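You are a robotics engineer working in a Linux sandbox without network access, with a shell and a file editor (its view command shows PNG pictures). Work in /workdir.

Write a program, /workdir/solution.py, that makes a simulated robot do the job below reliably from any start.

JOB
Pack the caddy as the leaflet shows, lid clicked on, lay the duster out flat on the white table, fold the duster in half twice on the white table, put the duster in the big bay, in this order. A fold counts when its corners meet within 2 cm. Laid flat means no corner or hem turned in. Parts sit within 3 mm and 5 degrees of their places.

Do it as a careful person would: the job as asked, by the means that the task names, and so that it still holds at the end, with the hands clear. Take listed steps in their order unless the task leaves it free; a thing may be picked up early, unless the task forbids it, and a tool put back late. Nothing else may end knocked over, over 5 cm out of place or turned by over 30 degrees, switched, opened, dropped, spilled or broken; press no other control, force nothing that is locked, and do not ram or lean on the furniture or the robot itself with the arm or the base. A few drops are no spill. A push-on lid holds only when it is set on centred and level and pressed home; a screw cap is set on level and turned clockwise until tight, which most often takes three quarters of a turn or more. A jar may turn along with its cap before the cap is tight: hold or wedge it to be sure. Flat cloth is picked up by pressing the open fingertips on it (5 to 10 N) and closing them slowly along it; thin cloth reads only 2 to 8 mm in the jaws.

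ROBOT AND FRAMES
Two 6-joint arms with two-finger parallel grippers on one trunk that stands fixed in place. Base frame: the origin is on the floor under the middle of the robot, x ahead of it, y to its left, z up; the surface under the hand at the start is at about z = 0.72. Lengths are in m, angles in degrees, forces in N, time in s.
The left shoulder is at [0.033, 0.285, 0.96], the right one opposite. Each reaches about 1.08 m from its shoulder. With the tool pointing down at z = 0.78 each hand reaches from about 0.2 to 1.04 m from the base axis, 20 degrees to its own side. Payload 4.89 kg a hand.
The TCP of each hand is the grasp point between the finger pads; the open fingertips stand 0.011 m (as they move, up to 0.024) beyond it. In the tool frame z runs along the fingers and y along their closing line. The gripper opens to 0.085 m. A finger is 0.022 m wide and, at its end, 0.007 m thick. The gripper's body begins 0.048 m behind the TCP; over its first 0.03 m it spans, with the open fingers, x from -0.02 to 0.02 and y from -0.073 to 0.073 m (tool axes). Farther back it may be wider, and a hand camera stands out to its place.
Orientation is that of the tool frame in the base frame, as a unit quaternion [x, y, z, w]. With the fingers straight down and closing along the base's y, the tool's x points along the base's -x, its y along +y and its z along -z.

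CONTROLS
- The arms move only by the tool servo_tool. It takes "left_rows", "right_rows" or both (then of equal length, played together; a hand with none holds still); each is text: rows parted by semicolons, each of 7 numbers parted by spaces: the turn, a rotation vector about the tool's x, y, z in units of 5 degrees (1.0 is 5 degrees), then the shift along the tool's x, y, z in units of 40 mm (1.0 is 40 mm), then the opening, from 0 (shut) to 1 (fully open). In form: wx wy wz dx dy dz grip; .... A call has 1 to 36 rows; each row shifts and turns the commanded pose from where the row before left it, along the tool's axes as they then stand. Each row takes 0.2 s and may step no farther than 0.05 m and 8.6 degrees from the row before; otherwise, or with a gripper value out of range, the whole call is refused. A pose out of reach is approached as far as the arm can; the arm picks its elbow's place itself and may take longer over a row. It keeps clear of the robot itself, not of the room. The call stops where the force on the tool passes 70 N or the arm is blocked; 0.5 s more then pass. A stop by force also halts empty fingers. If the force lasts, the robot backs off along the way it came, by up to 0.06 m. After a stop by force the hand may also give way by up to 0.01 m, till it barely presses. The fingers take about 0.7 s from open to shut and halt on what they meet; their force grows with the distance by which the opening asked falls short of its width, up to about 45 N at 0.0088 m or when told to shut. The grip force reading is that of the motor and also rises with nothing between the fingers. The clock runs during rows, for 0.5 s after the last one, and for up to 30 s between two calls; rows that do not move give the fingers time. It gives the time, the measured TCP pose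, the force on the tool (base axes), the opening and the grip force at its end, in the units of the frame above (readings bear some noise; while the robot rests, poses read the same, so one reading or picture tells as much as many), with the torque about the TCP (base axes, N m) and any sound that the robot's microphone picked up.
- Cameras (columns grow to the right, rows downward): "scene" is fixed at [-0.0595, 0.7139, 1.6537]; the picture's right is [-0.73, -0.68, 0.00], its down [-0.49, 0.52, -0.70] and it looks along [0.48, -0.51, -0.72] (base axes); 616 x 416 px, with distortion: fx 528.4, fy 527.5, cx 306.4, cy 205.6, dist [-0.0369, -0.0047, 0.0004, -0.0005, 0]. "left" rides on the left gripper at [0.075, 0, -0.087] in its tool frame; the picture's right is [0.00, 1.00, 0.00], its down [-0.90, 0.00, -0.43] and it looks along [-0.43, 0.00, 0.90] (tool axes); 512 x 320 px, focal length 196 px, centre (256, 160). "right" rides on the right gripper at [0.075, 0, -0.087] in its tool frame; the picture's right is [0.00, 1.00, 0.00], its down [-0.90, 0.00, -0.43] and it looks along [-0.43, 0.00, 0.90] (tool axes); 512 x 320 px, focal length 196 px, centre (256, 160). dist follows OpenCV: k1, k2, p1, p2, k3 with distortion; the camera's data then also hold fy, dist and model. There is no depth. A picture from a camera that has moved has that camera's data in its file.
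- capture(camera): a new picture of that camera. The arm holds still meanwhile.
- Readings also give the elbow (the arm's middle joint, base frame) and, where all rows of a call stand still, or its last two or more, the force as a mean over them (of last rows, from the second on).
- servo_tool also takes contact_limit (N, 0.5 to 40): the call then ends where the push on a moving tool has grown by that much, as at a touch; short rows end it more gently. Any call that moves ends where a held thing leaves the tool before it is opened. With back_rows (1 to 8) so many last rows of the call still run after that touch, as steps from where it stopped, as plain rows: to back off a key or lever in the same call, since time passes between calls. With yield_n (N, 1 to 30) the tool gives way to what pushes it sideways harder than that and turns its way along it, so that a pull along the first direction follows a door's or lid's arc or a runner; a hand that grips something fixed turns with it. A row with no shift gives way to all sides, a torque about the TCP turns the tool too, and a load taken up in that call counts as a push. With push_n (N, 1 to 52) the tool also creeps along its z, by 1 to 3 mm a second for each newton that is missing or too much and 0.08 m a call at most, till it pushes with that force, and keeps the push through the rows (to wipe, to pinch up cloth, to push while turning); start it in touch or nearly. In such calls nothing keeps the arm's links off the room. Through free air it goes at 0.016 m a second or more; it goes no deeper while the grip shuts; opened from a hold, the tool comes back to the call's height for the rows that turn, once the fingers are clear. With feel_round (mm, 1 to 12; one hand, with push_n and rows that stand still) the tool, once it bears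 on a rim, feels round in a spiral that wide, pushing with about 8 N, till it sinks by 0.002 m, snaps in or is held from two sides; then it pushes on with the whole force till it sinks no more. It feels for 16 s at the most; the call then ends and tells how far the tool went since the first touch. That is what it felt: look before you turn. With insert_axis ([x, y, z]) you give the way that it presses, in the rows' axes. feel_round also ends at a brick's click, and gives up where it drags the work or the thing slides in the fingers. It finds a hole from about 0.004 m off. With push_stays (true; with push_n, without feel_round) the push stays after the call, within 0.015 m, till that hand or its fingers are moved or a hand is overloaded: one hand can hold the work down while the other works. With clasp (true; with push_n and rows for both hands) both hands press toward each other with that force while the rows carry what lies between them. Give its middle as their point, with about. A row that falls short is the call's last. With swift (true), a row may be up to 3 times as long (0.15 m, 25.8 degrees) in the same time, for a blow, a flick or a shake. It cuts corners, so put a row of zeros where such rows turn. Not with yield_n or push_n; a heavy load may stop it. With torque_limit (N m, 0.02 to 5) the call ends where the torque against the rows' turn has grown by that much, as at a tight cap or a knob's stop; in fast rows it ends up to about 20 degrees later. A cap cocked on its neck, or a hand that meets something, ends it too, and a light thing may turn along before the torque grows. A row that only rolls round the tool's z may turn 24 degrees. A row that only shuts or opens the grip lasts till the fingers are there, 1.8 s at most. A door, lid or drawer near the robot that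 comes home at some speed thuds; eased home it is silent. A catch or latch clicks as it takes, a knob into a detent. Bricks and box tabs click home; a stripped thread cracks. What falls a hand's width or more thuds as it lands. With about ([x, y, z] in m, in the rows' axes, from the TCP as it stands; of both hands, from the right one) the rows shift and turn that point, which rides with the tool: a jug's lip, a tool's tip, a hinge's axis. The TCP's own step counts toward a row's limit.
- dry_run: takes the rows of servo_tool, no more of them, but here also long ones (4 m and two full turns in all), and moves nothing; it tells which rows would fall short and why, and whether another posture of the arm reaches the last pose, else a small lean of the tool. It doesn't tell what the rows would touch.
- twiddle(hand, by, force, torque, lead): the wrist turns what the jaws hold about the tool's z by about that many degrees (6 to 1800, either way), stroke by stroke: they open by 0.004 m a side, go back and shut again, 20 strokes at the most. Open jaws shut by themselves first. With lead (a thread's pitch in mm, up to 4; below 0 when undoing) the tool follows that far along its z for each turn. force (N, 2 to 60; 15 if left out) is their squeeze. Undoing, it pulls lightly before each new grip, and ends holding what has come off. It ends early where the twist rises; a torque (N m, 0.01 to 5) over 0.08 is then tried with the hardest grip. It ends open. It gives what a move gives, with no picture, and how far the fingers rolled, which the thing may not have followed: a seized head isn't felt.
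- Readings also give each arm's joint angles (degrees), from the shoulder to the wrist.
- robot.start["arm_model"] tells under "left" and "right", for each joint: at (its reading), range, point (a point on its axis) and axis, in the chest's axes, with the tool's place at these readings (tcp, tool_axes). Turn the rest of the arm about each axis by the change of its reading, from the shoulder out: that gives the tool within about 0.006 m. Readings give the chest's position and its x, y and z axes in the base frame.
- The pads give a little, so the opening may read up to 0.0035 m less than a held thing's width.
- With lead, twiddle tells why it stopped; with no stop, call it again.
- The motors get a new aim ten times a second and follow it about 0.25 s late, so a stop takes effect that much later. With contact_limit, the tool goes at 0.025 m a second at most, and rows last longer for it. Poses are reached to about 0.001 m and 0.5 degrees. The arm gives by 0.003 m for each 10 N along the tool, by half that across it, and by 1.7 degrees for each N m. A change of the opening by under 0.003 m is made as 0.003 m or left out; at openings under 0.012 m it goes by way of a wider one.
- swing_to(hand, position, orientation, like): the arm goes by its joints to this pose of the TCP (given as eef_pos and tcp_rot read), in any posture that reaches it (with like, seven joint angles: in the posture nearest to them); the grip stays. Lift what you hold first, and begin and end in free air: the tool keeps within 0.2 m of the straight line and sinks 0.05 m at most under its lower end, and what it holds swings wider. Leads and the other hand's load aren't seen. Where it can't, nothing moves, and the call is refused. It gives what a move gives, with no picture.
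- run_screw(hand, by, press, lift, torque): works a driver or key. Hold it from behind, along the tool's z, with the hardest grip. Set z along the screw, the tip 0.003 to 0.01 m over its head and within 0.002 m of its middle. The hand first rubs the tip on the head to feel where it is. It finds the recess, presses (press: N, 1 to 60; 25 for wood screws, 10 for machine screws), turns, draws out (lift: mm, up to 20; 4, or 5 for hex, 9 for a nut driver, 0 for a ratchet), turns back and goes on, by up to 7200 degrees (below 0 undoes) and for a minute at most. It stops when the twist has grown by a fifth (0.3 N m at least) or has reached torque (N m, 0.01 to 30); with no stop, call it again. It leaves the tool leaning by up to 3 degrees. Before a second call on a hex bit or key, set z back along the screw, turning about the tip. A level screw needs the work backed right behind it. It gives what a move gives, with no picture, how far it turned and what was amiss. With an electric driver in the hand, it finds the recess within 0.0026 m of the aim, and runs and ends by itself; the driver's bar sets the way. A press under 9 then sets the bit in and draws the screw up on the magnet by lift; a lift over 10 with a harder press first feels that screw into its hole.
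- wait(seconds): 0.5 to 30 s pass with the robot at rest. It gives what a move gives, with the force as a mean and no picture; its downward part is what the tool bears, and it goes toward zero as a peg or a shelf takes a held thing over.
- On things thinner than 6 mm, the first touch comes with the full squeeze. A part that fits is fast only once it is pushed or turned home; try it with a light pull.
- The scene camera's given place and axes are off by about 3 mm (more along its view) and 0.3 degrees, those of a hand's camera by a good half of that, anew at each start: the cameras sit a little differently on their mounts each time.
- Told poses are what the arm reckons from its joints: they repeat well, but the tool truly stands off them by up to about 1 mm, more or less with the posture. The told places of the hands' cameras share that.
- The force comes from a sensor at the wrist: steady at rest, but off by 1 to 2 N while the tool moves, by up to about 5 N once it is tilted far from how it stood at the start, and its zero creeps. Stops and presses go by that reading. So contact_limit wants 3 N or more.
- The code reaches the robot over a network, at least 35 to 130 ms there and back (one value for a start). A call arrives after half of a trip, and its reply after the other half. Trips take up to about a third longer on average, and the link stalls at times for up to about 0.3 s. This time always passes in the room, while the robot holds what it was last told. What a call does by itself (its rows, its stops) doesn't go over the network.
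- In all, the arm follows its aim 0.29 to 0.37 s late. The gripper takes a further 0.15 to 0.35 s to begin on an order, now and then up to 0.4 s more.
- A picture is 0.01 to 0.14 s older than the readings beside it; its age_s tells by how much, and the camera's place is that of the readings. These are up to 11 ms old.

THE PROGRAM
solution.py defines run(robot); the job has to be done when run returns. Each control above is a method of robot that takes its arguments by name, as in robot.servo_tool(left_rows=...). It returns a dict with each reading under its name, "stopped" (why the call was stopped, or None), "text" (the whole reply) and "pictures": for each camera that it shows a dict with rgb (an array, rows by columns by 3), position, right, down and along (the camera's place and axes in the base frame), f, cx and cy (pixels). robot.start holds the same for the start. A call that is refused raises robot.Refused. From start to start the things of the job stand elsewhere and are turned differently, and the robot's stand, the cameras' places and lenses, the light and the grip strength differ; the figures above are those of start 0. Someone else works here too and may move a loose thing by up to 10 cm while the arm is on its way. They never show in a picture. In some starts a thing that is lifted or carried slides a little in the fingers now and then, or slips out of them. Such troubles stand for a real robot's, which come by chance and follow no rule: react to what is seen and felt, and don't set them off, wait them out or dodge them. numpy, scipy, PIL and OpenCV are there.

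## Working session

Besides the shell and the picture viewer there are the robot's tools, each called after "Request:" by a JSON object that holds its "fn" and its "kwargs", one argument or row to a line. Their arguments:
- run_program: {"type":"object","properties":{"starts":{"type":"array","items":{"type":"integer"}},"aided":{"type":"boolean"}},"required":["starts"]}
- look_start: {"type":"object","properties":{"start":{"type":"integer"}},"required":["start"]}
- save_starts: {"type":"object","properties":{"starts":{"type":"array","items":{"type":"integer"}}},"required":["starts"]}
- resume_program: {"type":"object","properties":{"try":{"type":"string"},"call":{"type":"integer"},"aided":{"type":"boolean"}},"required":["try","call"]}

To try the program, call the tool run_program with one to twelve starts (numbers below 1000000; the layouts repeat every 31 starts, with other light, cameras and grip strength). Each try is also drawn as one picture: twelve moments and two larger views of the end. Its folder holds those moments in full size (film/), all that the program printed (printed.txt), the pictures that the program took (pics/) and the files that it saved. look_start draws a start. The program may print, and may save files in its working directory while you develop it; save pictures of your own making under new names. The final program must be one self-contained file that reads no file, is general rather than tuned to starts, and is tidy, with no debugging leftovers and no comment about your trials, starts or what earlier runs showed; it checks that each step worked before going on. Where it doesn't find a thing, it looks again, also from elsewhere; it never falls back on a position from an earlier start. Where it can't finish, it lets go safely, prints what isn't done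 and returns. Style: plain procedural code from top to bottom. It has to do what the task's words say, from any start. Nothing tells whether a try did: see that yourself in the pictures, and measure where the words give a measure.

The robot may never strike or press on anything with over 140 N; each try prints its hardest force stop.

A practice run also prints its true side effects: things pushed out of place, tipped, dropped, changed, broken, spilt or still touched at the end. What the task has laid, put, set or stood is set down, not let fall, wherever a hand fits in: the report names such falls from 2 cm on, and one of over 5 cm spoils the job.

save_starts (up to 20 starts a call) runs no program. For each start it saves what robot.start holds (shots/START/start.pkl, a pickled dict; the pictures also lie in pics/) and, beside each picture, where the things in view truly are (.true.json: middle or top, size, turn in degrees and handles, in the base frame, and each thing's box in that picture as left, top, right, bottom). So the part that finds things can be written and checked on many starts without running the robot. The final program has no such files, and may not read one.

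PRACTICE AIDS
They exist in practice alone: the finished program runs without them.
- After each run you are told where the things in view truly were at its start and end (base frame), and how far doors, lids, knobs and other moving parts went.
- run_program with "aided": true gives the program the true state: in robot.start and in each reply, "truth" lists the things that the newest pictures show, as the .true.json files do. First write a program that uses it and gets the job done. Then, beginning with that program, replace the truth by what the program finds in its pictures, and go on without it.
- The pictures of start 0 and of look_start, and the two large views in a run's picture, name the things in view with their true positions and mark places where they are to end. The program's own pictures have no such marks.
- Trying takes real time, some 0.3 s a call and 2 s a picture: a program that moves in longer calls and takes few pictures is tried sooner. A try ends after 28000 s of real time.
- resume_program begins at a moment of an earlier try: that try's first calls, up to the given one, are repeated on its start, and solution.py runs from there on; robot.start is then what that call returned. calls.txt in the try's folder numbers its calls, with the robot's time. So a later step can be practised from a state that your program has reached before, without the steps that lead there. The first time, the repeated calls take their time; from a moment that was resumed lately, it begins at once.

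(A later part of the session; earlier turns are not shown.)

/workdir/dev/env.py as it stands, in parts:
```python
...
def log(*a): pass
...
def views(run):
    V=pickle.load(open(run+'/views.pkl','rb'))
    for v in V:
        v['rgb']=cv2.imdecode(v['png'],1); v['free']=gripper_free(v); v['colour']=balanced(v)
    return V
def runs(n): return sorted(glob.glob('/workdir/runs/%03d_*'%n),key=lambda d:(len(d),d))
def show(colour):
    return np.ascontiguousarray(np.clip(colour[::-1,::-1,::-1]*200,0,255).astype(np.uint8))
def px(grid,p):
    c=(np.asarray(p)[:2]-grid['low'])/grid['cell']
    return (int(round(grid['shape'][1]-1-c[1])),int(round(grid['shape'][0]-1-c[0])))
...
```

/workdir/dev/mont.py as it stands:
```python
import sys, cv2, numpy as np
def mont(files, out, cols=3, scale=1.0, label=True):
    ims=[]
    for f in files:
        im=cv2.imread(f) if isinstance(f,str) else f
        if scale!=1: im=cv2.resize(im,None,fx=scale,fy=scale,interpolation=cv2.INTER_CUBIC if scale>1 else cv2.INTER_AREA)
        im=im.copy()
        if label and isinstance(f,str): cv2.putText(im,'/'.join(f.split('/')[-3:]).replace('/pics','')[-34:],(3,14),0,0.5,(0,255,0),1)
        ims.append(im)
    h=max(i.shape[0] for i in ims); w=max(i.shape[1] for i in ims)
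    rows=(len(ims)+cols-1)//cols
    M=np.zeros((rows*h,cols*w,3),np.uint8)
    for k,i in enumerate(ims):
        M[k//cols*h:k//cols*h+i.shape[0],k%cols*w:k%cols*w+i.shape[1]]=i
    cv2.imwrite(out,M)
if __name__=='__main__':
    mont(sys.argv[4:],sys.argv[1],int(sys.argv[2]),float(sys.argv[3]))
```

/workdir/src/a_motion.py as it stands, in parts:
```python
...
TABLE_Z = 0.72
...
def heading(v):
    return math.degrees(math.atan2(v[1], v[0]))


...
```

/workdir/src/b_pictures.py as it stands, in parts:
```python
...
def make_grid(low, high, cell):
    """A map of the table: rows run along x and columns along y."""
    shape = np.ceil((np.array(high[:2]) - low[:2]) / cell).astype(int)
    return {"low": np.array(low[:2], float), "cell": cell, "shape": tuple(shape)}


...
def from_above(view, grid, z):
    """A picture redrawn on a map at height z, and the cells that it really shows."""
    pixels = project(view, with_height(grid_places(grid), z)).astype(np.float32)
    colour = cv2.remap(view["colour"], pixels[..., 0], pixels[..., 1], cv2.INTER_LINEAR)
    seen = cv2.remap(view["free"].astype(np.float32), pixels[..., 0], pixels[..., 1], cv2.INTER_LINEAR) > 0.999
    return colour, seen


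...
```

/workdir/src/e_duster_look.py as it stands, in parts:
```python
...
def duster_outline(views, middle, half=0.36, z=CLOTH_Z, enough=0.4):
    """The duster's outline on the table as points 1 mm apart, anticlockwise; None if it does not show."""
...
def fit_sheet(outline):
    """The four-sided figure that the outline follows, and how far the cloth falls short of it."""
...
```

```bash
cd /workdir; sed -n 280,325p src/f_duster.py; cat src/a_motion.py; cat src/e_duster_look.py; cat dev/wrap.py
```

```text
    """Note where the white table is clear, and the middle of a clear stretch that is as near to both arms as can be."""
    caddy = now["places"]["caddy"][:2]
    grid = make_grid(caddy + [-0.45, -1.0], caddy + [0.55, -0.13], 0.005)
    clear = np.zeros(grid["shape"], bool)
    for ahead in (-0.08, 0.16):
        colour, seen = from_above(overhead(robot, caddy + [ahead, -0.46]), grid, TABLE_Z)
        white = (np.abs(depth_and_hue(colour)[0]) < 0.13) & (colour.mean(-1) > 0.45)
        clear |= seen & (white | ndimage.binary_dilation(yellowness(colour) > 0.5, iterations=3))
    clear = ndimage.binary_fill_holes(clear) & ~ndimage.binary_opening(~clear, iterations=2)
    now["heap"], now["clear"] = None, (grid, clear)
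    for room in ((84, 88), (80, 80), (72, 72)):
        spots = grid_places(grid)[ndimage.minimum_filter(clear, room, mode="constant")]
        if len(spots):
            now["spot"] = now["duster"] = spots[np.argmin(np.linalg.norm(spots - [0.47, 0.1], axis=1))]
            log("SPOT", now["spot"], now["spot"] - TRUTH.get("white table", {"top": [0, 0]})["top"][:2], room)  # dev
            return
    raise Trouble("there is no room on the table for the duster")


def shows_whole(view, outline):
    rim = with_height(outline + 0.008 * np.array([unit(point) for point in outline - outline.mean(0)]), CLOTH_Z)
    return sample(view["free"], project(view, rim)).min() > 0.99


def look_at_duster(robot, yaw=0.0, slant=0.0):
    """The duster's outline, seen whole from above if that can be had."""
    outline = None
    for height in (0.49, 0.52, 0.6):
        view = now["view"] = overhead(robot, now["duster"], height, yaw, slant)
        outline = duster_outline([view], now["duster"], 0.45)
        if outline is not None:
            now["duster"] = (outline.min(0) + outline.max(0)) / 2
            if shows_whole(view, outline):
                break
    if outline is None:
        raise Trouble("the duster is not to be seen")
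    return outline


def corner_doubt(corner):
    """Near 0 for a clean corner of the duster; larger where it looks more like the end of a fold."""
    return abs(corner["angle"] - 90) / 20 + corner["blunt"] / 0.004 + corner["crooked"] / 0.002


def outline_grip(outline, near, out, top_only):
    """A grip where a line through `near` along `out` leaves the outline."""
"""Pack the polishing caddy, then lay out the duster, fold it twice and put it in the big bay."""
import math

import cv2
import numpy as np
from scipy import ndimage
from scipy.optimize import least_squares
from scipy.spatial.transform import Rotation

HANDS = ("left", "right")
SIDE = {"left": 1.0, "right": -1.0}
TABLE_Z = 0.72
FULL_OPEN = 0.085
CAMERA_ON_TOOL = np.array([0.075, 0.0, -0.087])

# What the program knows: the newest readings, what each hand was last told, and what it has seen.
now = {}


class Trouble(Exception):
    """A step that could not be done."""


# ---------------------------------------------------------------- geometry
# A pose is [x, y, z, yaw, lean x, lean y]: the TCP, the turn about the fingers' axis (0: closing
# along the base's y), and the degrees by which the fingers point ahead and to the left of down.

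def unit(v):
    v = np.asarray(v, float)
    return v / max(np.linalg.norm(v), 1e-12)


def length(v):
    return float(np.linalg.norm(v))


def heading(v):
    return math.degrees(math.atan2(v[1], v[0]))


def toward(degrees):
    return np.array([math.cos(math.radians(degrees)), math.sin(math.radians(degrees))])


def leftward(v):
    return np.array([-v[1], v[0]])


def wrap(angle, period=360.0):
    return (angle + period / 2) % period - period / 2


def turn(vector_in_degrees):
    return Rotation.from_rotvec(vector_in_degrees, degrees=True).as_matrix()


def pose(xy, z, yaw=0.0, lean=(0.0, 0.0)):
    return np.array([xy[0], xy[1], z, yaw, lean[0], lean[1]], float)


def raised(p, by):
    return p + [0, 0, by, 0, 0, 0]


def at_height(p, z):
    return raised(p, z - p[2])


def shifted(p, by):
    return p + [by[0], by[1], 0, 0, 0, 0]


def spun(v, degrees):
    v, (c, s) = np.asarray(v, float), toward(degrees)
    return np.stack([c * v[..., 0] - s * v[..., 1], s * v[..., 0] + c * v[..., 1]], -1)


def axes(p):
    return turn([p[5], -p[4], 0]) @ turn([0, 0, p[3]]) @ np.diag([-1.0, 1.0, -1.0])


def pose_from_axes(position, frame, near_yaw):
    z = frame[:, 2]
    lean = unit(z[:2]) * math.degrees(math.atan2(length(z[:2]), -z[2]))
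    upright = turn([lean[1], -lean[0], 0]).T @ frame
    return pose(position, position[2], near_yaw + wrap(heading(-upright[:, 0]) - near_yaw), lean)


def tip_length(width):
    """How far the fingertips stand beyond the TCP at an opening; they swing on an arc."""
    return math.sqrt(0.057 ** 2 - (width / 2 - 0.006) ** 2) - 0.0327


def tips_pose(xy, z, yaw, lean, gap):
    """The pose that puts the lowest edge of the fingertips at height z over xy."""
    p = pose(xy, z, yaw, lean)
    frame = axes(p)
    p[:3] -= frame[:, 2] * tip_length(gap)
    return raised(p, 0.011 * abs(frame[2, 0]) + (gap / 2 + 0.007) * abs(frame[2, 1]))


def arm_stretch(hand, p):
    """For a pose: how far the wrist is from the shoulder, and the angle of the last joint."""
    frame = axes(p)
    wrist = p[:3] - 0.242 * frame[:, 2] - now["shoulder"][hand]
    offset = math.degrees(math.asin(min(1.0, 0.134 / length(wrist[:2]))))
    ahead = toward(heading(wrist) + SIDE[hand] * offset)
    across = np.append(leftward(ahead), 0.0)
    link = unit(np.cross(frame[:, 2], across))
    inner = wrist - 0.1 * link
    roll = math.degrees(math.atan2(-link @ frame[:, 1], -link @ frame[:, 0]))
    rough = p[3] - heading(ahead)
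    return math.hypot(inner[:2] @ ahead, inner[2]), rough + wrap(roll - rough)


def reachable(hand, p):
    stretch, roll = arm_stretch(hand, p)
    return 0.165 < stretch < 0.805 and abs(roll) < 168


def outward(hand, p):
    return unit(p[:2] - now["shoulder"][hand][:2])


def leaned_to_reach(hand, p):
    """The pose, with the fingers pointing away from the shoulder or toward it as far as is needed to reach it."""
    way = outward(hand, p) * (1 if arm_stretch(hand, p)[0] > 0.5 else -1)
    for extra in range(0, 46, 3):
        leaned = np.concatenate([p[:4], p[4:] + extra * way])
        if 0.16 < arm_stretch(hand, leaned)[0] < 0.8:
            break
    return leaned


def level_poses(hand, xy, z, yaw, gap, lean=(0.0, 0.0), stroke=(0.0, 0.0), most=35):
    """The poses that have both fingertips level over xy and stay in reach through a stroke, the most upright first."""
    for extra in sorted(range(-most, most + 1, 5), key=abs):
        p = tips_pose(xy, z, yaw, np.array(lean) + toward(yaw) * extra, gap)
        if reachable(hand, p) and reachable(hand, shifted(p, stroke)):
            yield p


def level_pose(*arguments):
    return next(level_poses(*arguments), None)


def rest_pose(hand):
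    return pose([0.45, 0.45 if hand == "left" else -0.57], 1.08)


# ---------------------------------------------------------------- moving

def note(reply):
    now.update({key: value for key, value in reply.items() if key != "pictures"})
    now["clicks"] += sum(sound in line for line in reply.get("text", "").splitlines() if line.startswith("heard")
                         for sound in ("snap", "click"))
    return reply


def where(hand):
    frame = Rotation.from_quat(now[hand + "_tcp_rot"]).as_matrix()
    return pose_from_axes(np.array(now[hand + "_eef_pos"]), frame, now["yaw"][hand])


def tips(hand):
    p = where(hand)
    return p[:3] + axes(p)[:, 2] * tip_length(width(hand))


def width(hand):
    return now[hand + "_grip_width"]


def force(hand):
    return np.array(now[hand + "_force"])


def row_text(a, b, opening):
    frame = axes(a)
    spin = Rotation.from_matrix(frame.T @ axes(b)).as_rotvec(degrees=True) / 5
    shift = frame.T @ (b[:3] - a[:3]) / 0.04
    return " ".join("%.5f" % v for v in (*spin, *shift, min(1.0, max(0.0, opening / FULL_OPEN))))


def play(robot, paths, **options):
    """Play, for each hand, a list of (pose, opening), one a row. Gives why it stopped, or None."""
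    count = len(next(iter(paths.values())))
    last = {hand: where(hand) for hand in paths}
    for first in range(0, count, 36):
        rows = {}
        for hand, path in paths.items():
            texts = []
            for p, opening in path[first:first + 36]:
                texts.append(row_text(last[hand], p, opening))
                last[hand], now["opening"][hand] = p, opening
            rows[hand + "_rows"] = ";".join(texts)
        reply = note(robot.servo_tool(**rows, **options))
        for hand in paths:
            now["yaw"][hand] = (now["yaw"][hand] + last[hand][3]) / 2
            now["yaw"][hand] = where(hand)[3]
        if reply["stopped"]:
            return reply["stopped"]
    return None


def move(robot, routes, speed=0.22, rest=0, opening=None, **options):
    """Move the hands together through their lists of poses, with a soft start and end."""
    routes = {hand: np.vstack([where(hand), route]) for hand, route in routes.items()}
    cost = np.zeros(len(next(iter(routes.values()))) - 1)
    for route in routes.values():
        legs = np.diff(route, axis=0)
        turning = np.abs(legs[:, 3]) + np.linalg.norm(legs[:, 4:], axis=1)
        cost = np.maximum(cost, np.maximum(np.linalg.norm(legs[:, :3], axis=1) / (0.2 * speed), turning / 8.3))
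    marks = np.concatenate([[0.0], np.cumsum(cost + 1e-6)])
    strides = np.ones(max(1, math.ceil(marks[-1])))
    if marks[-1] > 2:
        strides = np.concatenate([[0.5], strides[1:], [0.5]])
    times = np.cumsum(np.concatenate([strides, np.zeros(rest)])) / strides.sum() * marks[-1]
    paths = {}
    for hand, route in routes.items():
        gap = now["opening"][hand] if opening is None else opening
        paths[hand] = [(p, gap) for p in np.stack([np.interp(times, marks, c) for c in route.T], 1)]
    return play(robot, paths, **options)


def miss(hand, p):
    """How far the hand is from a pose, with 1 degree counted as 1 mm."""
    error = where(hand) - p
    return max(length(error[:3]), length(error[3:]) / 1000)


def go(robot, routes, within=0.008, **options):
    """Move through free air and make sure that the hands got there."""
    stopped = move(robot, routes, **options)
    if stopped and "left the tool" in stopped and min(now["opening"][hand] for hand in routes) > 0.004:
        stopped = move(robot, routes, **options)
    ends = {hand: np.atleast_2d(route)[-1] for hand, route in routes.items()}
    if not stopped and any(miss(hand, end) > within - 0.002 for hand, end in ends.items()):
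        stopped = move(robot, ends, **{**options, "rest": 1})
    if stopped or any(miss(hand, end) > within for hand, end in ends.items()):
        raise Trouble("the arm did not get where it was sent" + (" (%s)" % stopped if stopped else ""))


def set_jaws(robot, hands, opening, rows=1, **options):
    paths = {}
    for hand in hands:
        gaps = np.linspace(min(width(hand), FULL_OPEN), opening, rows + 1)[1:]
        paths[hand] = [(where(hand), gap) for gap in gaps]
    return play(robot, paths, **options)


def begin(robot):
    now.clear()
    now.update({"clicks": 0, "places": {}, "feet": {}, "in holder": {"brush", "stick"}, "packed": [], "jaws off": 0.0, "felt": 0.0,
                "spine": np.zeros(2), "last way": np.zeros(2)})
    note(robot.start)
    now["mount"] = {hand: np.zeros(6) for hand in HANDS}
    now["yaw"] = {hand: 0.0 for hand in HANDS}
    now["opening"] = {hand: FULL_OPEN for hand in HANDS}
    chest = np.array(robot.start["chest position"])
    now["shoulder"] = {hand: chest + [0.06, 0.42 * SIDE[hand], 0.0] for hand in HANDS}


# ---------------------------------------------------------------- seeing the duster

DUSTER_SIDE = 0.33
CLOTH_Z = TABLE_Z + 0.002


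def yellowness(colour):
    """About 0 on the table and 1 on the duster."""
    red, green, blue = np.moveaxis(colour, -1, 0)
    depth = (green - blue) / (green + blue + 0.05)
    hue = (red - green) / np.maximum(red - blue, 0.02)
    return np.clip(depth / 0.6, 0, 1) * np.clip((0.5 - hue) / 0.1, 0, 1)


def duster_outline(views, middle, half=0.36, z=CLOTH_Z, enough=0.4):
    """The duster's outline on the table as points 1 mm apart, anticlockwise; None if it does not show."""
    grid = make_grid(middle - half, middle + half, 0.001)
    least, seen = np.ones(grid["shape"], np.float32), np.zeros(grid["shape"], bool)
    for view in views:
        colour, shown = from_above(view, grid, z)
        least = np.where(shown, np.minimum(least, yellowness(colour)), least)
        seen |= shown
    mask = (cv2.GaussianBlur(least * seen, (0, 0), 1.0) > enough).astype(np.uint8)
    contours = cv2.findContours(mask, cv2.RETR_EXTERNAL, cv2.CHAIN_APPROX_NONE)[0]
    if not contours or max(map(cv2.contourArea, contours)) < 5000:
        return None
    contour = max(contours, key=cv2.contourArea)
    points = ndimage.gaussian_filter1d(grid_places(grid, contour[:, 0, ::-1]), 1.5, axis=0, mode="wrap")
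    points = points if signed_area(points) > 0 else points[::-1]
    closed = np.vstack([points, points[:1]])
    run = np.concatenate([[0], np.cumsum(np.linalg.norm(np.diff(closed, axis=0), axis=1))])
    return np.stack([np.interp(np.arange(0, run[-1], 0.001), run, c) for c in closed.T], 1)


def signed_area(points):
    following = np.roll(points, -1, axis=0)
    return 0.5 * float(np.sum(points[:, 0] * following[:, 1] - points[:, 1] * following[:, 0]))


def fit_line(points):
    """A line's middle, its direction from the first point to the last, and the worst misfit."""
    middle = points.mean(0)
    direction = np.linalg.svd(points - middle, full_matrices=False)[2][0]
    direction = direction * np.sign(direction @ (points[-1] - points[0]))
    return middle, direction, float(np.abs((points - middle) @ leftward(direction)).max())


def crossing(a, along_a, b, along_b):
    return a + along_a * ((b - a) @ leftward(along_b)) / (along_a @ leftward(along_b))


def outline_corners(outline):
    """The outline's points that jut out, each with its angle, its bluntness and its two hems."""
    count = len(outline)
    before, after = np.roll(outline, 16, axis=0) - outline, np.roll(outline, -16, axis=0) - outline
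    angles = np.degrees(np.arctan2(after[:, 0] * before[:, 1] - after[:, 1] * before[:, 0], (after * before).sum(1))) % 360
    corners = []
    for i in np.flatnonzero((angles == ndimage.minimum_filter1d(angles, 25, mode="wrap")) & (angles < 150)):
        sides = [outline[(i + way * np.arange(min(320, count // 2))) % count] for way in (1, -1)]
        lines = [fit_line(side[4:28]) for side in sides]
        angle = (heading(lines[1][1]) - heading(lines[0][1])) % 360
        if not 15 < angle < 160:
            continue
        tip = crossing(*lines[0][:2], *lines[1][:2])
        hems = [next((n for n in range(20, len(side), 5) if fit_line(side[4:n])[2] > 0.0025), len(side)) / 1000 for side in sides]
        corners.append({"index": i, "point": outline[i], "tip": tip, "angle": angle, "out": -unit(lines[0][1] + lines[1][1]),
                        "blunt": float(np.linalg.norm(outline - tip, axis=1).min()), "crooked": max(lines[0][2], lines[1][2]),
                        "hems": hems, "ways": [lines[0][1], lines[1][1]]})
    return corners


def fit_sheet(outline):
    """The four-sided figure that the outline follows, and how far the cloth falls short of it."""
    box = cv2.boxPoints(cv2.minAreaRect(outline.astype(np.float32))).astype(float)
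    corners = box if signed_area(box) > 0 else box[::-1]
    for band in (0.03, 0.012, 0.006):
        lines = []
        for a, b in zip(corners, np.roll(corners, -1, axis=0)):
            along, across = (outline - a) @ unit(b - a) / length(b - a), (outline - a) @ leftward(unit(b - a))
            near = (along > 0.1) & (along < 0.9) & (np.abs(across) < band)
            lines.append(fit_line(outline[near][np.argsort(along[near])])[:2] if near.sum() > 30 else (a, unit(b - a)))
        fitted = np.array([crossing(*lines[i - 1], *lines[i]) for i in range(4)])
        if np.abs(fitted - corners).max() < 0.04:
            corners = fitted
    following = np.roll(corners, -1, axis=0)
    hems = [a + np.linspace(0.15, 0.85, 30)[:, None] * (b - a) for a, b in zip(corners, following)]
    return {"corners": corners, "middle": corners.mean(0), "sides": np.linalg.norm(following - corners, axis=1),
            "area": signed_area(outline), "outline": outline,
            "tips": np.array([outline[np.argmax(outline @ out)] + 0.003 * out for out in map(unit, corners - corners.mean(0))]),
            "corner gaps": np.array([np.linalg.norm(outline - c, axis=1).min() for c in corners]),
            "hem gaps": np.array([np.linalg.norm(outline[:, None] - hem, axis=2).min(0).max() for hem in hems])}


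# ---- development only
import pickle, traceback, time as _time
_log = open('log.txt', 'w')
_views = []
TRUTH = {}
TN = {'tin': 'little wax tin', 'lid': 'red wax lid', 'cork': 'cork block', 'brush': 'wax brush', 'stick': 'dark filler stick', 'caddy': 'polishing caddy', 'holder': 'brush holder'}
def log(*a):
    print(*[np.round(x, 4).tolist() if isinstance(x, np.ndarray) else (round(x, 4) if isinstance(x, float) else x) for x in a], file=_log, flush=True)
def print_(*a):
    log('PRINT', *a); print(*a)
def log_lay(lay):
    _views[-1]['lay'] = lay
    log('LAY', len(_views) - 1, np.array(lay.get('note', 0), float), 'cost', lay['cost'], 'way', lay['way'], 'spin', lay['spin'], *lay['poses'].values())
def true_skew(sheet):
    if 'duster' not in TRUTH: return 0.0
    K = np.array(TRUTH['duster']['own_corners'])[:, :2]
    K = K[[np.argmin(np.linalg.norm(K - c, axis=1)) for c in sheet['corners']]]
    return np.array([length(K[0] - K[2]), length(K[1] - K[3])])
class Logged:
    def __init__(self, robot):
        self.robot = robot; self.start = robot.start; self.Refused = robot.Refused; self.n = 0
        for t in robot.start.get('truth', []): TRUTH[t['name']] = t
    def __getattr__(self, name):
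        def call(**kw):
            r = getattr(self.robot, name)(**kw)
            self.n += 1
            for t in r.get('truth', []): TRUTH[t['name']] = t
            who = '<'.join(f.name for f in traceback.extract_stack()[-2:-7:-1] if f.name not in ('play', 'move', 'go', 'run', '<module>', '_run', 'snap'))
            if name == 'dry_run':
                log('#%d' % self.n, 'dry', r['text'].replace('\n', ' | ')[:260])
            elif name == 'capture':
                d = [t for t in r.get('truth', []) if t['name'] == 'duster']
                log('#%d' % self.n, 'capture', len(_views), kw['camera'], who, *([d[0]['own_corners'], d[0]['lies_open'], d[0]['top_z']] if d else []))
            else:
                s = ''
                for h in HANDS:
                    if h + '_rows' in kw or (name != 'servo_tool' and h + '_eef_pos' in r):
                        if h + '_eef_pos' not in r: continue
                        p = pose_from_axes(np.array(r[h + '_eef_pos']), Rotation.from_quat(r[h + '_tcp_rot']).as_matrix(), 0)
                        s += ' %s%d[%.4f %.4f %.4f|%.1f %.1f %.1f] F%s w%.4f' % (h[0].upper(), kw.get(h + '_rows', '').count(';') + 1, *p, r[h + '_force'], r[h + '_grip_width'])
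                        if 'press' in who or 'pinch' in who or 'smooth' in who: s += ' T%s' % r[h + '_torque']
                if 'duster' in TRUTH and not any(f.name == 'pack_caddy' for f in traceback.extract_stack()) and 'overhead' not in who: s += '\n   K ' + str(np.round(np.array(TRUTH['duster']['own_corners']) * 1000).astype(int).tolist())
                extra = [l for l in r['text'].split('\n') if not l.startswith(('clock', 'left_', 'right_', 'chest', 'left joints', 'right joints', 'stops so far'))]
                log('#%d' % self.n, r.get('clock'), who, {k: v for k, v in kw.items() if not k.endswith('_rows')} or '', s, *extra)
            return r
        return call
_snap = snap
def snap(robot, hand):
    v = _snap(robot, hand)
    _views.append({**{k: x for k, x in v.items() if k not in ('colour', 'free', 'rgb')}, 'png': cv2.imencode('.png', v['rgb'])[1], 'truth': dict(TRUTH), 'call': robot.n,
                   'who': [f.name for f in traceback.extract_stack()[-2:-7:-1]]})
    return v
_run = run
def run(robot):
    try:
        _run(Logged(robot))
    except Exception:
        log(traceback.format_exc()); print(traceback.format_exc().splitlines()[-1][:200])
    finally:
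        pickle.dump(_views, open('views.pkl', 'wb'))
```

```bash
cd /workdir; grep -h "HALVES\|SHEET2\|PINCH\|MEET\|^LAY\|SHARE" runs/053_start155/log.txt | cut -c1-260
```

```text
SHEET2 0.4964 [0.3289, 0.1644, 0.3341, 0.1639] [0.0032, 0.0001, 0.0044, 0.0082] h [-7.0, -4.0, -5.0, -8.0] true [1.0, 2.0, 1.0, 1.0] [[111.0, 113.0], [112.0, 115.0], [-0.0, -2.0], [-2.0, -3.0]]
MEET start [1, 7, 328, 328, 334, 334] z[1, 2, 1, 1] 0.52 0.73
LAY 1 [0.08, 0.0] cost 2.9191 way [0.0, 1.0] spin -45.1749 [0.5292, -0.1573, 0.7538, -134.8251, -8.4871, -8.4435] [0.4448, -0.2412, 0.7538, 45.1749, 8.4871, 8.4435]
SHARE left 0.0 0.6701 [0.6, 3.5, 9.9] 0.0039
SHARE left -0.0003 0.6564 [0.4, 3.4, 9.5] 0.0039
SHARE left -0.0005 0.5621 [0.2, 3.2, 9.1] 0.0039
SHARE right 0.0 0.7226 [-0.7, -1.3, 9.5] 0.0028
SHARE right -0.0004 0.7315 [-0.5, -1.2, 9.2] 0.0028
SHARE right -0.0007 0.4781 [-0.6, -0.9, 10.8] 0.0027
PINCH left 0.07 -0.0005 [-8.4871, -8.4435] 0.0035
PINCH right 0.07 -0.0007 [8.4871, 8.4435] 0.0067
HALVES pinch (-127 -88 1) (-120 -84 2) (126 -78 1) (127 -77 1)
HALVES hang (-2 -102 26) (-20 -89 31) (2 -71 24) (2 -68 21)
HALVES land (-130 -89 1) (-125 -79 2) (-121 -64 1) (-127 -57 1)
HALVES end (-132 -33 1) (-115 -26 3) (-121 -9 1) (-126 -2 1)
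SHEET2 0.2641 [0.1694, 0.1864, 0.1754, 0.158] [0.0029, 0.0208, 0.0062, 0.0029] h [-3.0, 35.0, -6.0, -3.0] true [1.0, 1.0, 1.0, 3.0] [[138.0, -166.0], [155.0, 3.0], [-1.0, 2.0], [4.0, -156.0]]
MEET fold2 [9, 18, 18, 26, 26, 32] z[1, 3, 1, 1] 0.27 0.737
LAY 11 0.0 cost 0.0015 way [0.0, 1.0] spin -0.2714 [0.3882, -0.1196, 0.752, 0.2714, 0.0, 0.0]
SHARE left 0.0 0.6582 [0.6, -0.3, 10.5] 0.0017
SHARE left -0.0003 0.6125 [0.5, 0.2, 12.1] 0.0018
PINCH left 0.08 -0.0003 [0.0, 0.0] 0.0105
HALVES pinch (-80 -92 1) (-74 -60 1) (-69 -67 1) (-63 -85 4)
HALVES hang (-10 -90 83) (-4 -65 97) (-3 -68 89) (-12 -80 102)
HALVES land (-85 -92 7) (-73 -67 8) (-76 -69 7) (-69 -81 10)
HALVES end (-118 -94 7) (-105 -69 8) (-108 -72 7) (-102 -83 9)
MEET bay [4, 13, 14, 20, 24, 28] z[7, 9, 7, 8] 0.2 0.774
```

```bash
cd /workdir; cat dev/vr.py dev/env.py; cat src/b_pictures.py | sed -n 1,109p; for r in 017 018 019 020; do grep -h "MEET" runs/${r}_*/log.txt | grep -i "fold\|once" | cut -c1-60 | head -0; done; grep -h "MEET" runs/019_start173/log.txt runs/018_start155/log.txt | cut -c1-120
```

```text
from env import *
# vr.py run [first [last]] : all pictures of a lab run
V=views(runs(int(sys.argv[1]))[0]); ims=[]; a=int(sys.argv[2]) if len(sys.argv)>2 else 0; b=int(sys.argv[3]) if len(sys.argv)>3 else len(V)
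for i,v in list(enumerate(V))[a:b]:
    im=np.ascontiguousarray(v['rgb'][:,:,::-1]); cv2.putText(im,'%d %s %s'%(i,v['hand'][0],v['who'][0]),(2,18),0,0.7,(0,0,255),2)
    for c in v['truth']['duster']['own_corners']: cv2.circle(im,tuple(np.round(project(v,np.array(c))).astype(int).tolist()),4,(0,0,255),1)
    ims.append(im)
mont(ims,'/workdir/view/a.png',4,0.7)
import glob,pickle,sys,json,os
sys.path.insert(0,'/workdir/dev')
from mont import mont
def log(*a): pass
for f in sorted(glob.glob('/workdir/src/*.py')): exec(compile(open(f).read(),f,'exec'))
now['shoulder']={h:np.array([0.06,0.42*SIDE[h],0.96]) for h in HANDS}
def views(run):
    V=pickle.load(open(run+'/views.pkl','rb'))
    for v in V:
        v['rgb']=cv2.imdecode(v['png'],1); v['free']=gripper_free(v); v['colour']=balanced(v)
    return V
def runs(n): return sorted(glob.glob('/workdir/runs/%03d_*'%n),key=lambda d:(len(d),d))
def show(colour):
    return np.ascontiguousarray(np.clip(colour[::-1,::-1,::-1]*200,0,255).astype(np.uint8))
def px(grid,p):
    c=(np.asarray(p)[:2]-grid['low'])/grid['cell']
    return (int(round(grid['shape'][1]-1-c[1])),int(round(grid['shape'][0]-1-c[0])))
now["places"]={}; now["feet"]={}; now["held"]=[]
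exec(open("/workdir/dev/lab.py").read())


# ---------------------------------------------------------------- pictures

def snap(robot, hand):
    """A picture from a hand's camera, with the hand's pose and a mask of what its gripper leaves free."""
    view = dict(robot.capture(camera=hand)["pictures"][hand])
    view["hand"], view["pose"], view["width"] = hand, where(hand), width(hand)
    view = remounted(view, now["mount"][hand])
    view["free"] = gripper_free(view)
    view["colour"] = balanced(view)
    return view


def remounted(view, error):
    """The view from a camera that sits off by this shift (m) and turn (degrees) in its own axes."""
    frame = np.stack([view["right"], view["down"], view["along"]], 1).astype(float)
    right, down, along = (frame @ turn(error[3:])).T
    return dict(view, position=view["position"] + frame @ error[:3], right=right, down=down, along=along)


def gripper_free(view):
    """Where in a hand's picture the gripper itself is not."""
    rows, columns = view["rgb"].shape[:2]
    half = view["width"] / 2
    reach = tip_length(view["width"])
    hidden = np.zeros((rows, columns), np.uint8)
    frame, tcp = axes(view["pose"]), view["pose"][:3]
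    pad = [(x, y, z) for x in (-0.014, 0.014) for y in (half - 0.002, half + 0.011) for z in (reach + 0.003, -0.02)]
    link = [(x, y, z) for x in (-0.016, 0.018) for y, z in ((half - 0.003, reach - 0.03), (half + 0.022, reach - 0.026),
                                                           (0.075, -0.06), (0.012, -0.055))]
    body = [(x, y, z) for x in (-0.03, 0.022) for y in (0.0, 0.045) for z in (-0.046, -0.06)]
    for part in (pad, link, body):
        for side in (-1, 1):
            points = project(view, tcp + (np.array(part) * [1, side, 1]) @ frame.T)
            cv2.fillConvexPoly(hidden, cv2.convexHull(np.round(points).astype(np.int32)), 1)
    return hidden == 0


def balanced(view):
    """The picture's colours, scaled so that the white table reads about (1, 1, 1)."""
    rgb = view["rgb"].astype(np.float32)
    pixels = rgb[view["free"]][::7]
    red, green, blue = pixels.T
    total = red + green + blue + 1
    pale = (np.abs((red - blue) / total - 0.04) < 0.085) & (np.abs((2 * green - red - blue) / total) < 0.05) & (blue > 70)
    if pale.mean() > 0.1:
        now["white", view["hand"]] = np.median(pixels[pale], axis=0)
    return rgb / now.get(("white", view["hand"]), np.float32([195, 183, 170]))


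def project(view, points):
    """The pixels (column, row) at which points of the base frame show."""
    d = np.asarray(points, float) - view["position"]
    depth = np.maximum(d @ view["along"], 1e-3)
    return np.stack([view["f"] * (d @ view["right"]) / depth + view["cx"] - 0.5,
                     view["f"] * (d @ view["down"]) / depth + view["cy"] - 0.5], -1)


def on_level(view, pixels, z):
    """The points at height z that show at these pixels."""
    pixels = np.asarray(pixels, float)
    rays = (view["along"] + (pixels[..., :1] + 0.5 - view["cx"]) / view["f"] * view["right"]
            + (pixels[..., 1:] + 0.5 - view["cy"]) / view["f"] * view["down"])
    return view["position"] + rays * (z - view["position"][2]) / np.minimum(rays[..., 2:], -1e-3)


def make_grid(low, high, cell):
    """A map of the table: rows run along x and columns along y."""
    shape = np.ceil((np.array(high[:2]) - low[:2]) / cell).astype(int)
    return {"low": np.array(low[:2], float), "cell": cell, "shape": tuple(shape)}


def grid_places(grid, cells=None):
    cells = np.moveaxis(np.indices(grid["shape"]), 0, -1) if cells is None else np.asarray(cells, float)
    return grid["low"] + cells * grid["cell"]


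def grid_sample(grid, values, places, outside=0.0):
    cells = (np.asarray(places, float)[..., :2] - grid["low"]) / grid["cell"]
    return ndimage.map_coordinates(values.astype(np.float32), np.moveaxis(np.atleast_2d(cells), -1, 0),
                                   order=1, cval=outside)


def with_height(places, z):
    places = np.asarray(places, float)[..., :2]
    return np.concatenate([places, np.full(places.shape[:-1] + (1,), z)], -1)


def from_above(view, grid, z):
    """A picture redrawn on a map at height z, and the cells that it really shows."""
    pixels = project(view, with_height(grid_places(grid), z)).astype(np.float32)
    colour = cv2.remap(view["colour"], pixels[..., 0], pixels[..., 1], cv2.INTER_LINEAR)
    seen = cv2.remap(view["free"].astype(np.float32), pixels[..., 0], pixels[..., 1], cv2.INTER_LINEAR) > 0.999
    return colour, seen


def viewpoint(hand, target, height, yaw=0.0, slant=0.0):
    """A pose from which the camera, this high over the target, has it in the picture's clear upper part."""
    ahead = toward(yaw)
    for back in np.arange(0.0, 0.5, 0.03):
        away = unit(np.array(target[:2]) - now["shoulder"][hand][:2])
        camera = np.append(target[:2] - ahead * height * math.tan(math.radians(slant)) - away * back, TABLE_Z + height)
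        sight = np.array(target[:2]) - camera[:2]
        p = pose(camera, 0.0, yaw, unit(sight) * math.degrees(math.atan2(length(sight), height)) - 10 * ahead)
        p[:3] = camera - axes(p) @ CAMERA_ON_TOOL
        if arm_stretch(hand, p)[0] < 0.8:
            break
    return p
MEET flat [325, 327, 331, 335, 465, 467] 0.99 0.73
MEET fold1 [3, 10, 329, 331, 335, 338] 0.5 0.736
MEET flat [324, 325, 333, 333, 462, 468] 1.0 0.731
MEET fold1 [1, 7, 328, 328, 334, 334] 0.52 0.73
MEET fold2 [3, 5, 6, 13, 14, 17] 0.27 0.737
MEET bay [2, 5, 7, 10, 10, 12] 0.26 0.742
```

```bash
cd /workdir; for r in 016 017 018 019 020; do for d in runs/${r}_*; do o=$(grep -h "MEET" $d/log.txt | python3 -c "
import sys,re
o=[]
for l in sys.stdin:
    w=l.split()[1]; a=eval(re.search(r'\[[^\]]*\]',l).group())
    o.append('%s %s'%(w, 'D%d'%(a[-1]-a[-2]) if w=='flat' else a[:2] if w=='fold1' else a[-1]))
if len(o)>1: print(' '.join(o))"); [ -n "$o" ] && echo "${d##*/} $o"; done; done; cd dev; python3 vr.py 53
```

```text
016_start106 flat D1 fold1 [2, 5] fold2 34
016_start118 flat D36 fold1 [32, 43] fold2 82
016_start94 flat D2 fold1 [33, 34] fold2 126
017_start125 flat D11 fold1 [5, 16] fold2 97
018_start155 flat D6 fold1 [1, 7] fold2 17 bay 12
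018_start157 flat D19 fold1 [10, 13] fold2 35 bay 37
018_start158 flat D20 fold1 [6, 26] fold2 175 bay 178
018_start161 flat D43 fold1 [10, 19] fold2 44 bay 60
018_start164 flat D9 fold1 [5, 18] fold2 55 bay 46
019_start170 flat D19 fold1 [9, 22] fold2 136 bay 176
019_start172 flat D11 fold1 [14, 43]
019_start173 flat D2 fold1 [3, 10]
019_start175 flat D0 fold1 [8, 14] fold2 35 bay 87
020_start189 flat D10 fold1 [37, 50] fold2 206 bay 297
```

View /workdir/view/a.png

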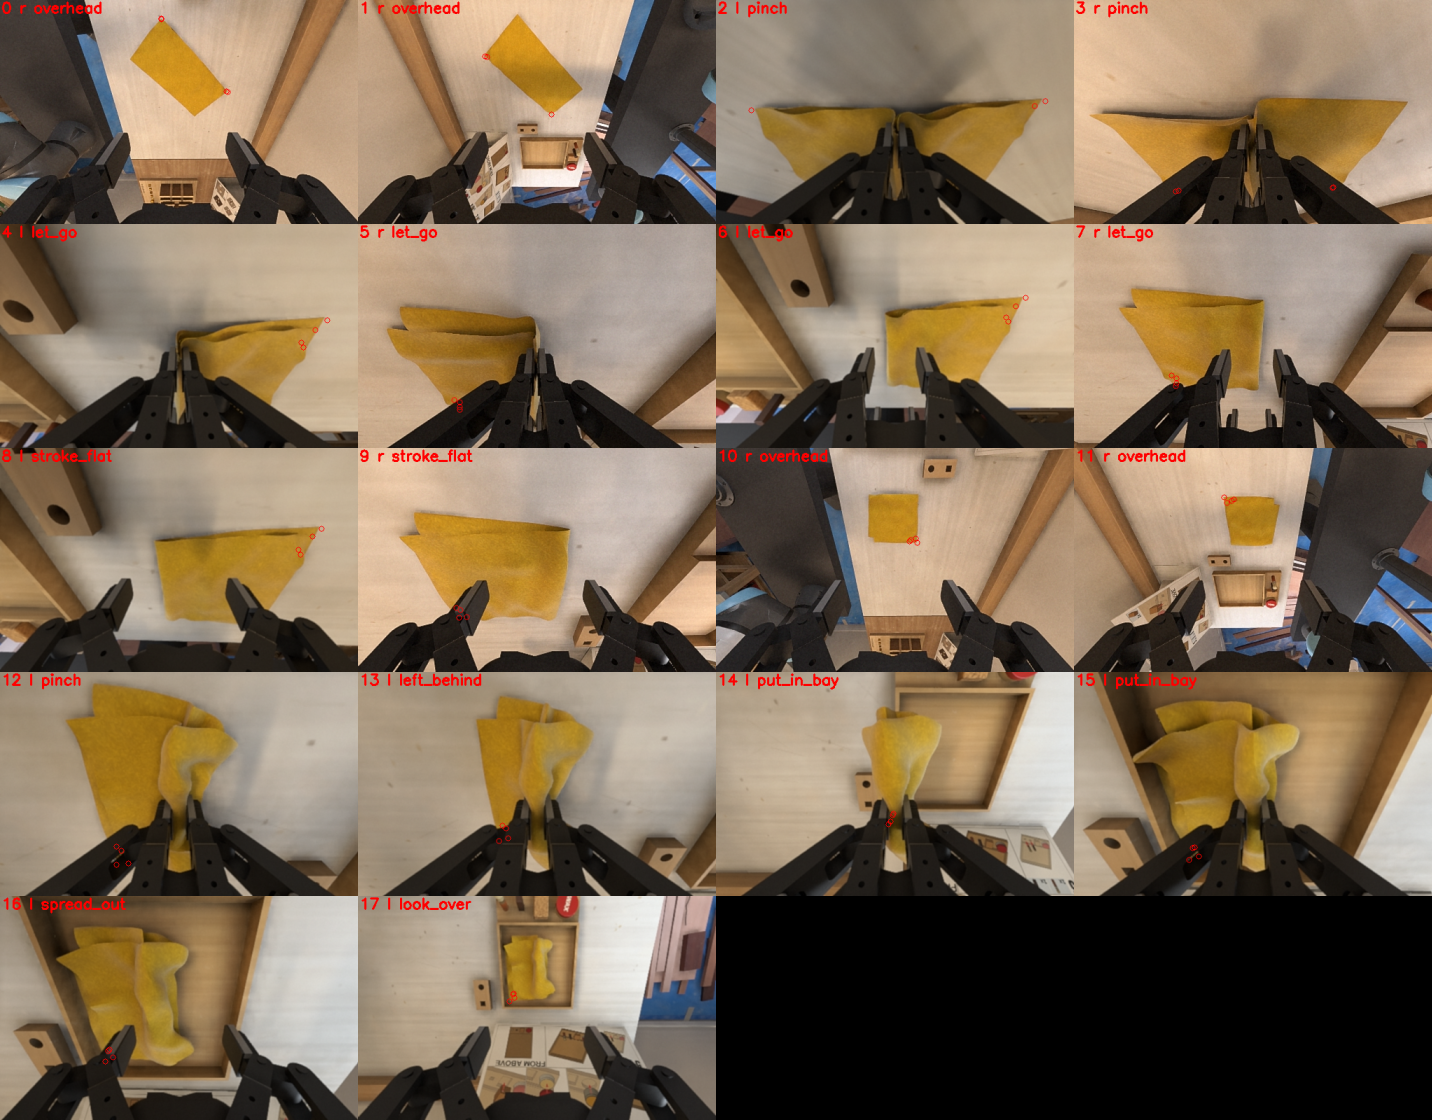

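```bash
cd /workdir/dev; cat > t.py <<'E'
from env import *
V=views(runs(53)[0]); ims=[]
def rect(v,c,half=0.2,band=False):
    g=make_grid(c-half,c+half,0.0008); col,seen=from_above(v,g,TABLE_Z+0.002); im=show(col*seen[...,None])
    if band:
        L=np.log(col.mean(-1)+0.02); b=cv2.GaussianBlur(L,(0,0),1.5)-cv2.GaussianBlur(L,(0,0),6); im=show(np.repeat(np.clip(0.6+b*8,0,1.2)[...,None],3,-1))
    for k in v['truth']['duster']['own_corners']: cv2.circle(im,px(g,k),4,(0,0,255),1)
    return im
c0=np.array([0.487,-0.199])
ims=[rect(V[0],c0),rect(V[2],c0),rect(V[3],c0)]
c=np.array(V[10]['truth']['duster']['own_corners'])[:,:2].mean(0)+[-0.08,0.08]
ims+=[rect(V[8],c),rect(V[9],c),rect(V[10],c,band=True)]
s=fit_sheet(duster_outline([V[0]],c0,0.4)); C=s['corners']; print(C.round(4), [round(heading(C[i-3]-C[i]),1) for i in range(4)])
mont(ims,'/workdir/view/a.png',3,0.9)
E
python3 t.py
```

```text
[[ 0.3048 -0.1447]
 [ 0.5383 -0.3764]
 [ 0.6559 -0.2632]
 [ 0.4201 -0.0276]] [-44.8, 43.9, 135.0, -134.6]
```

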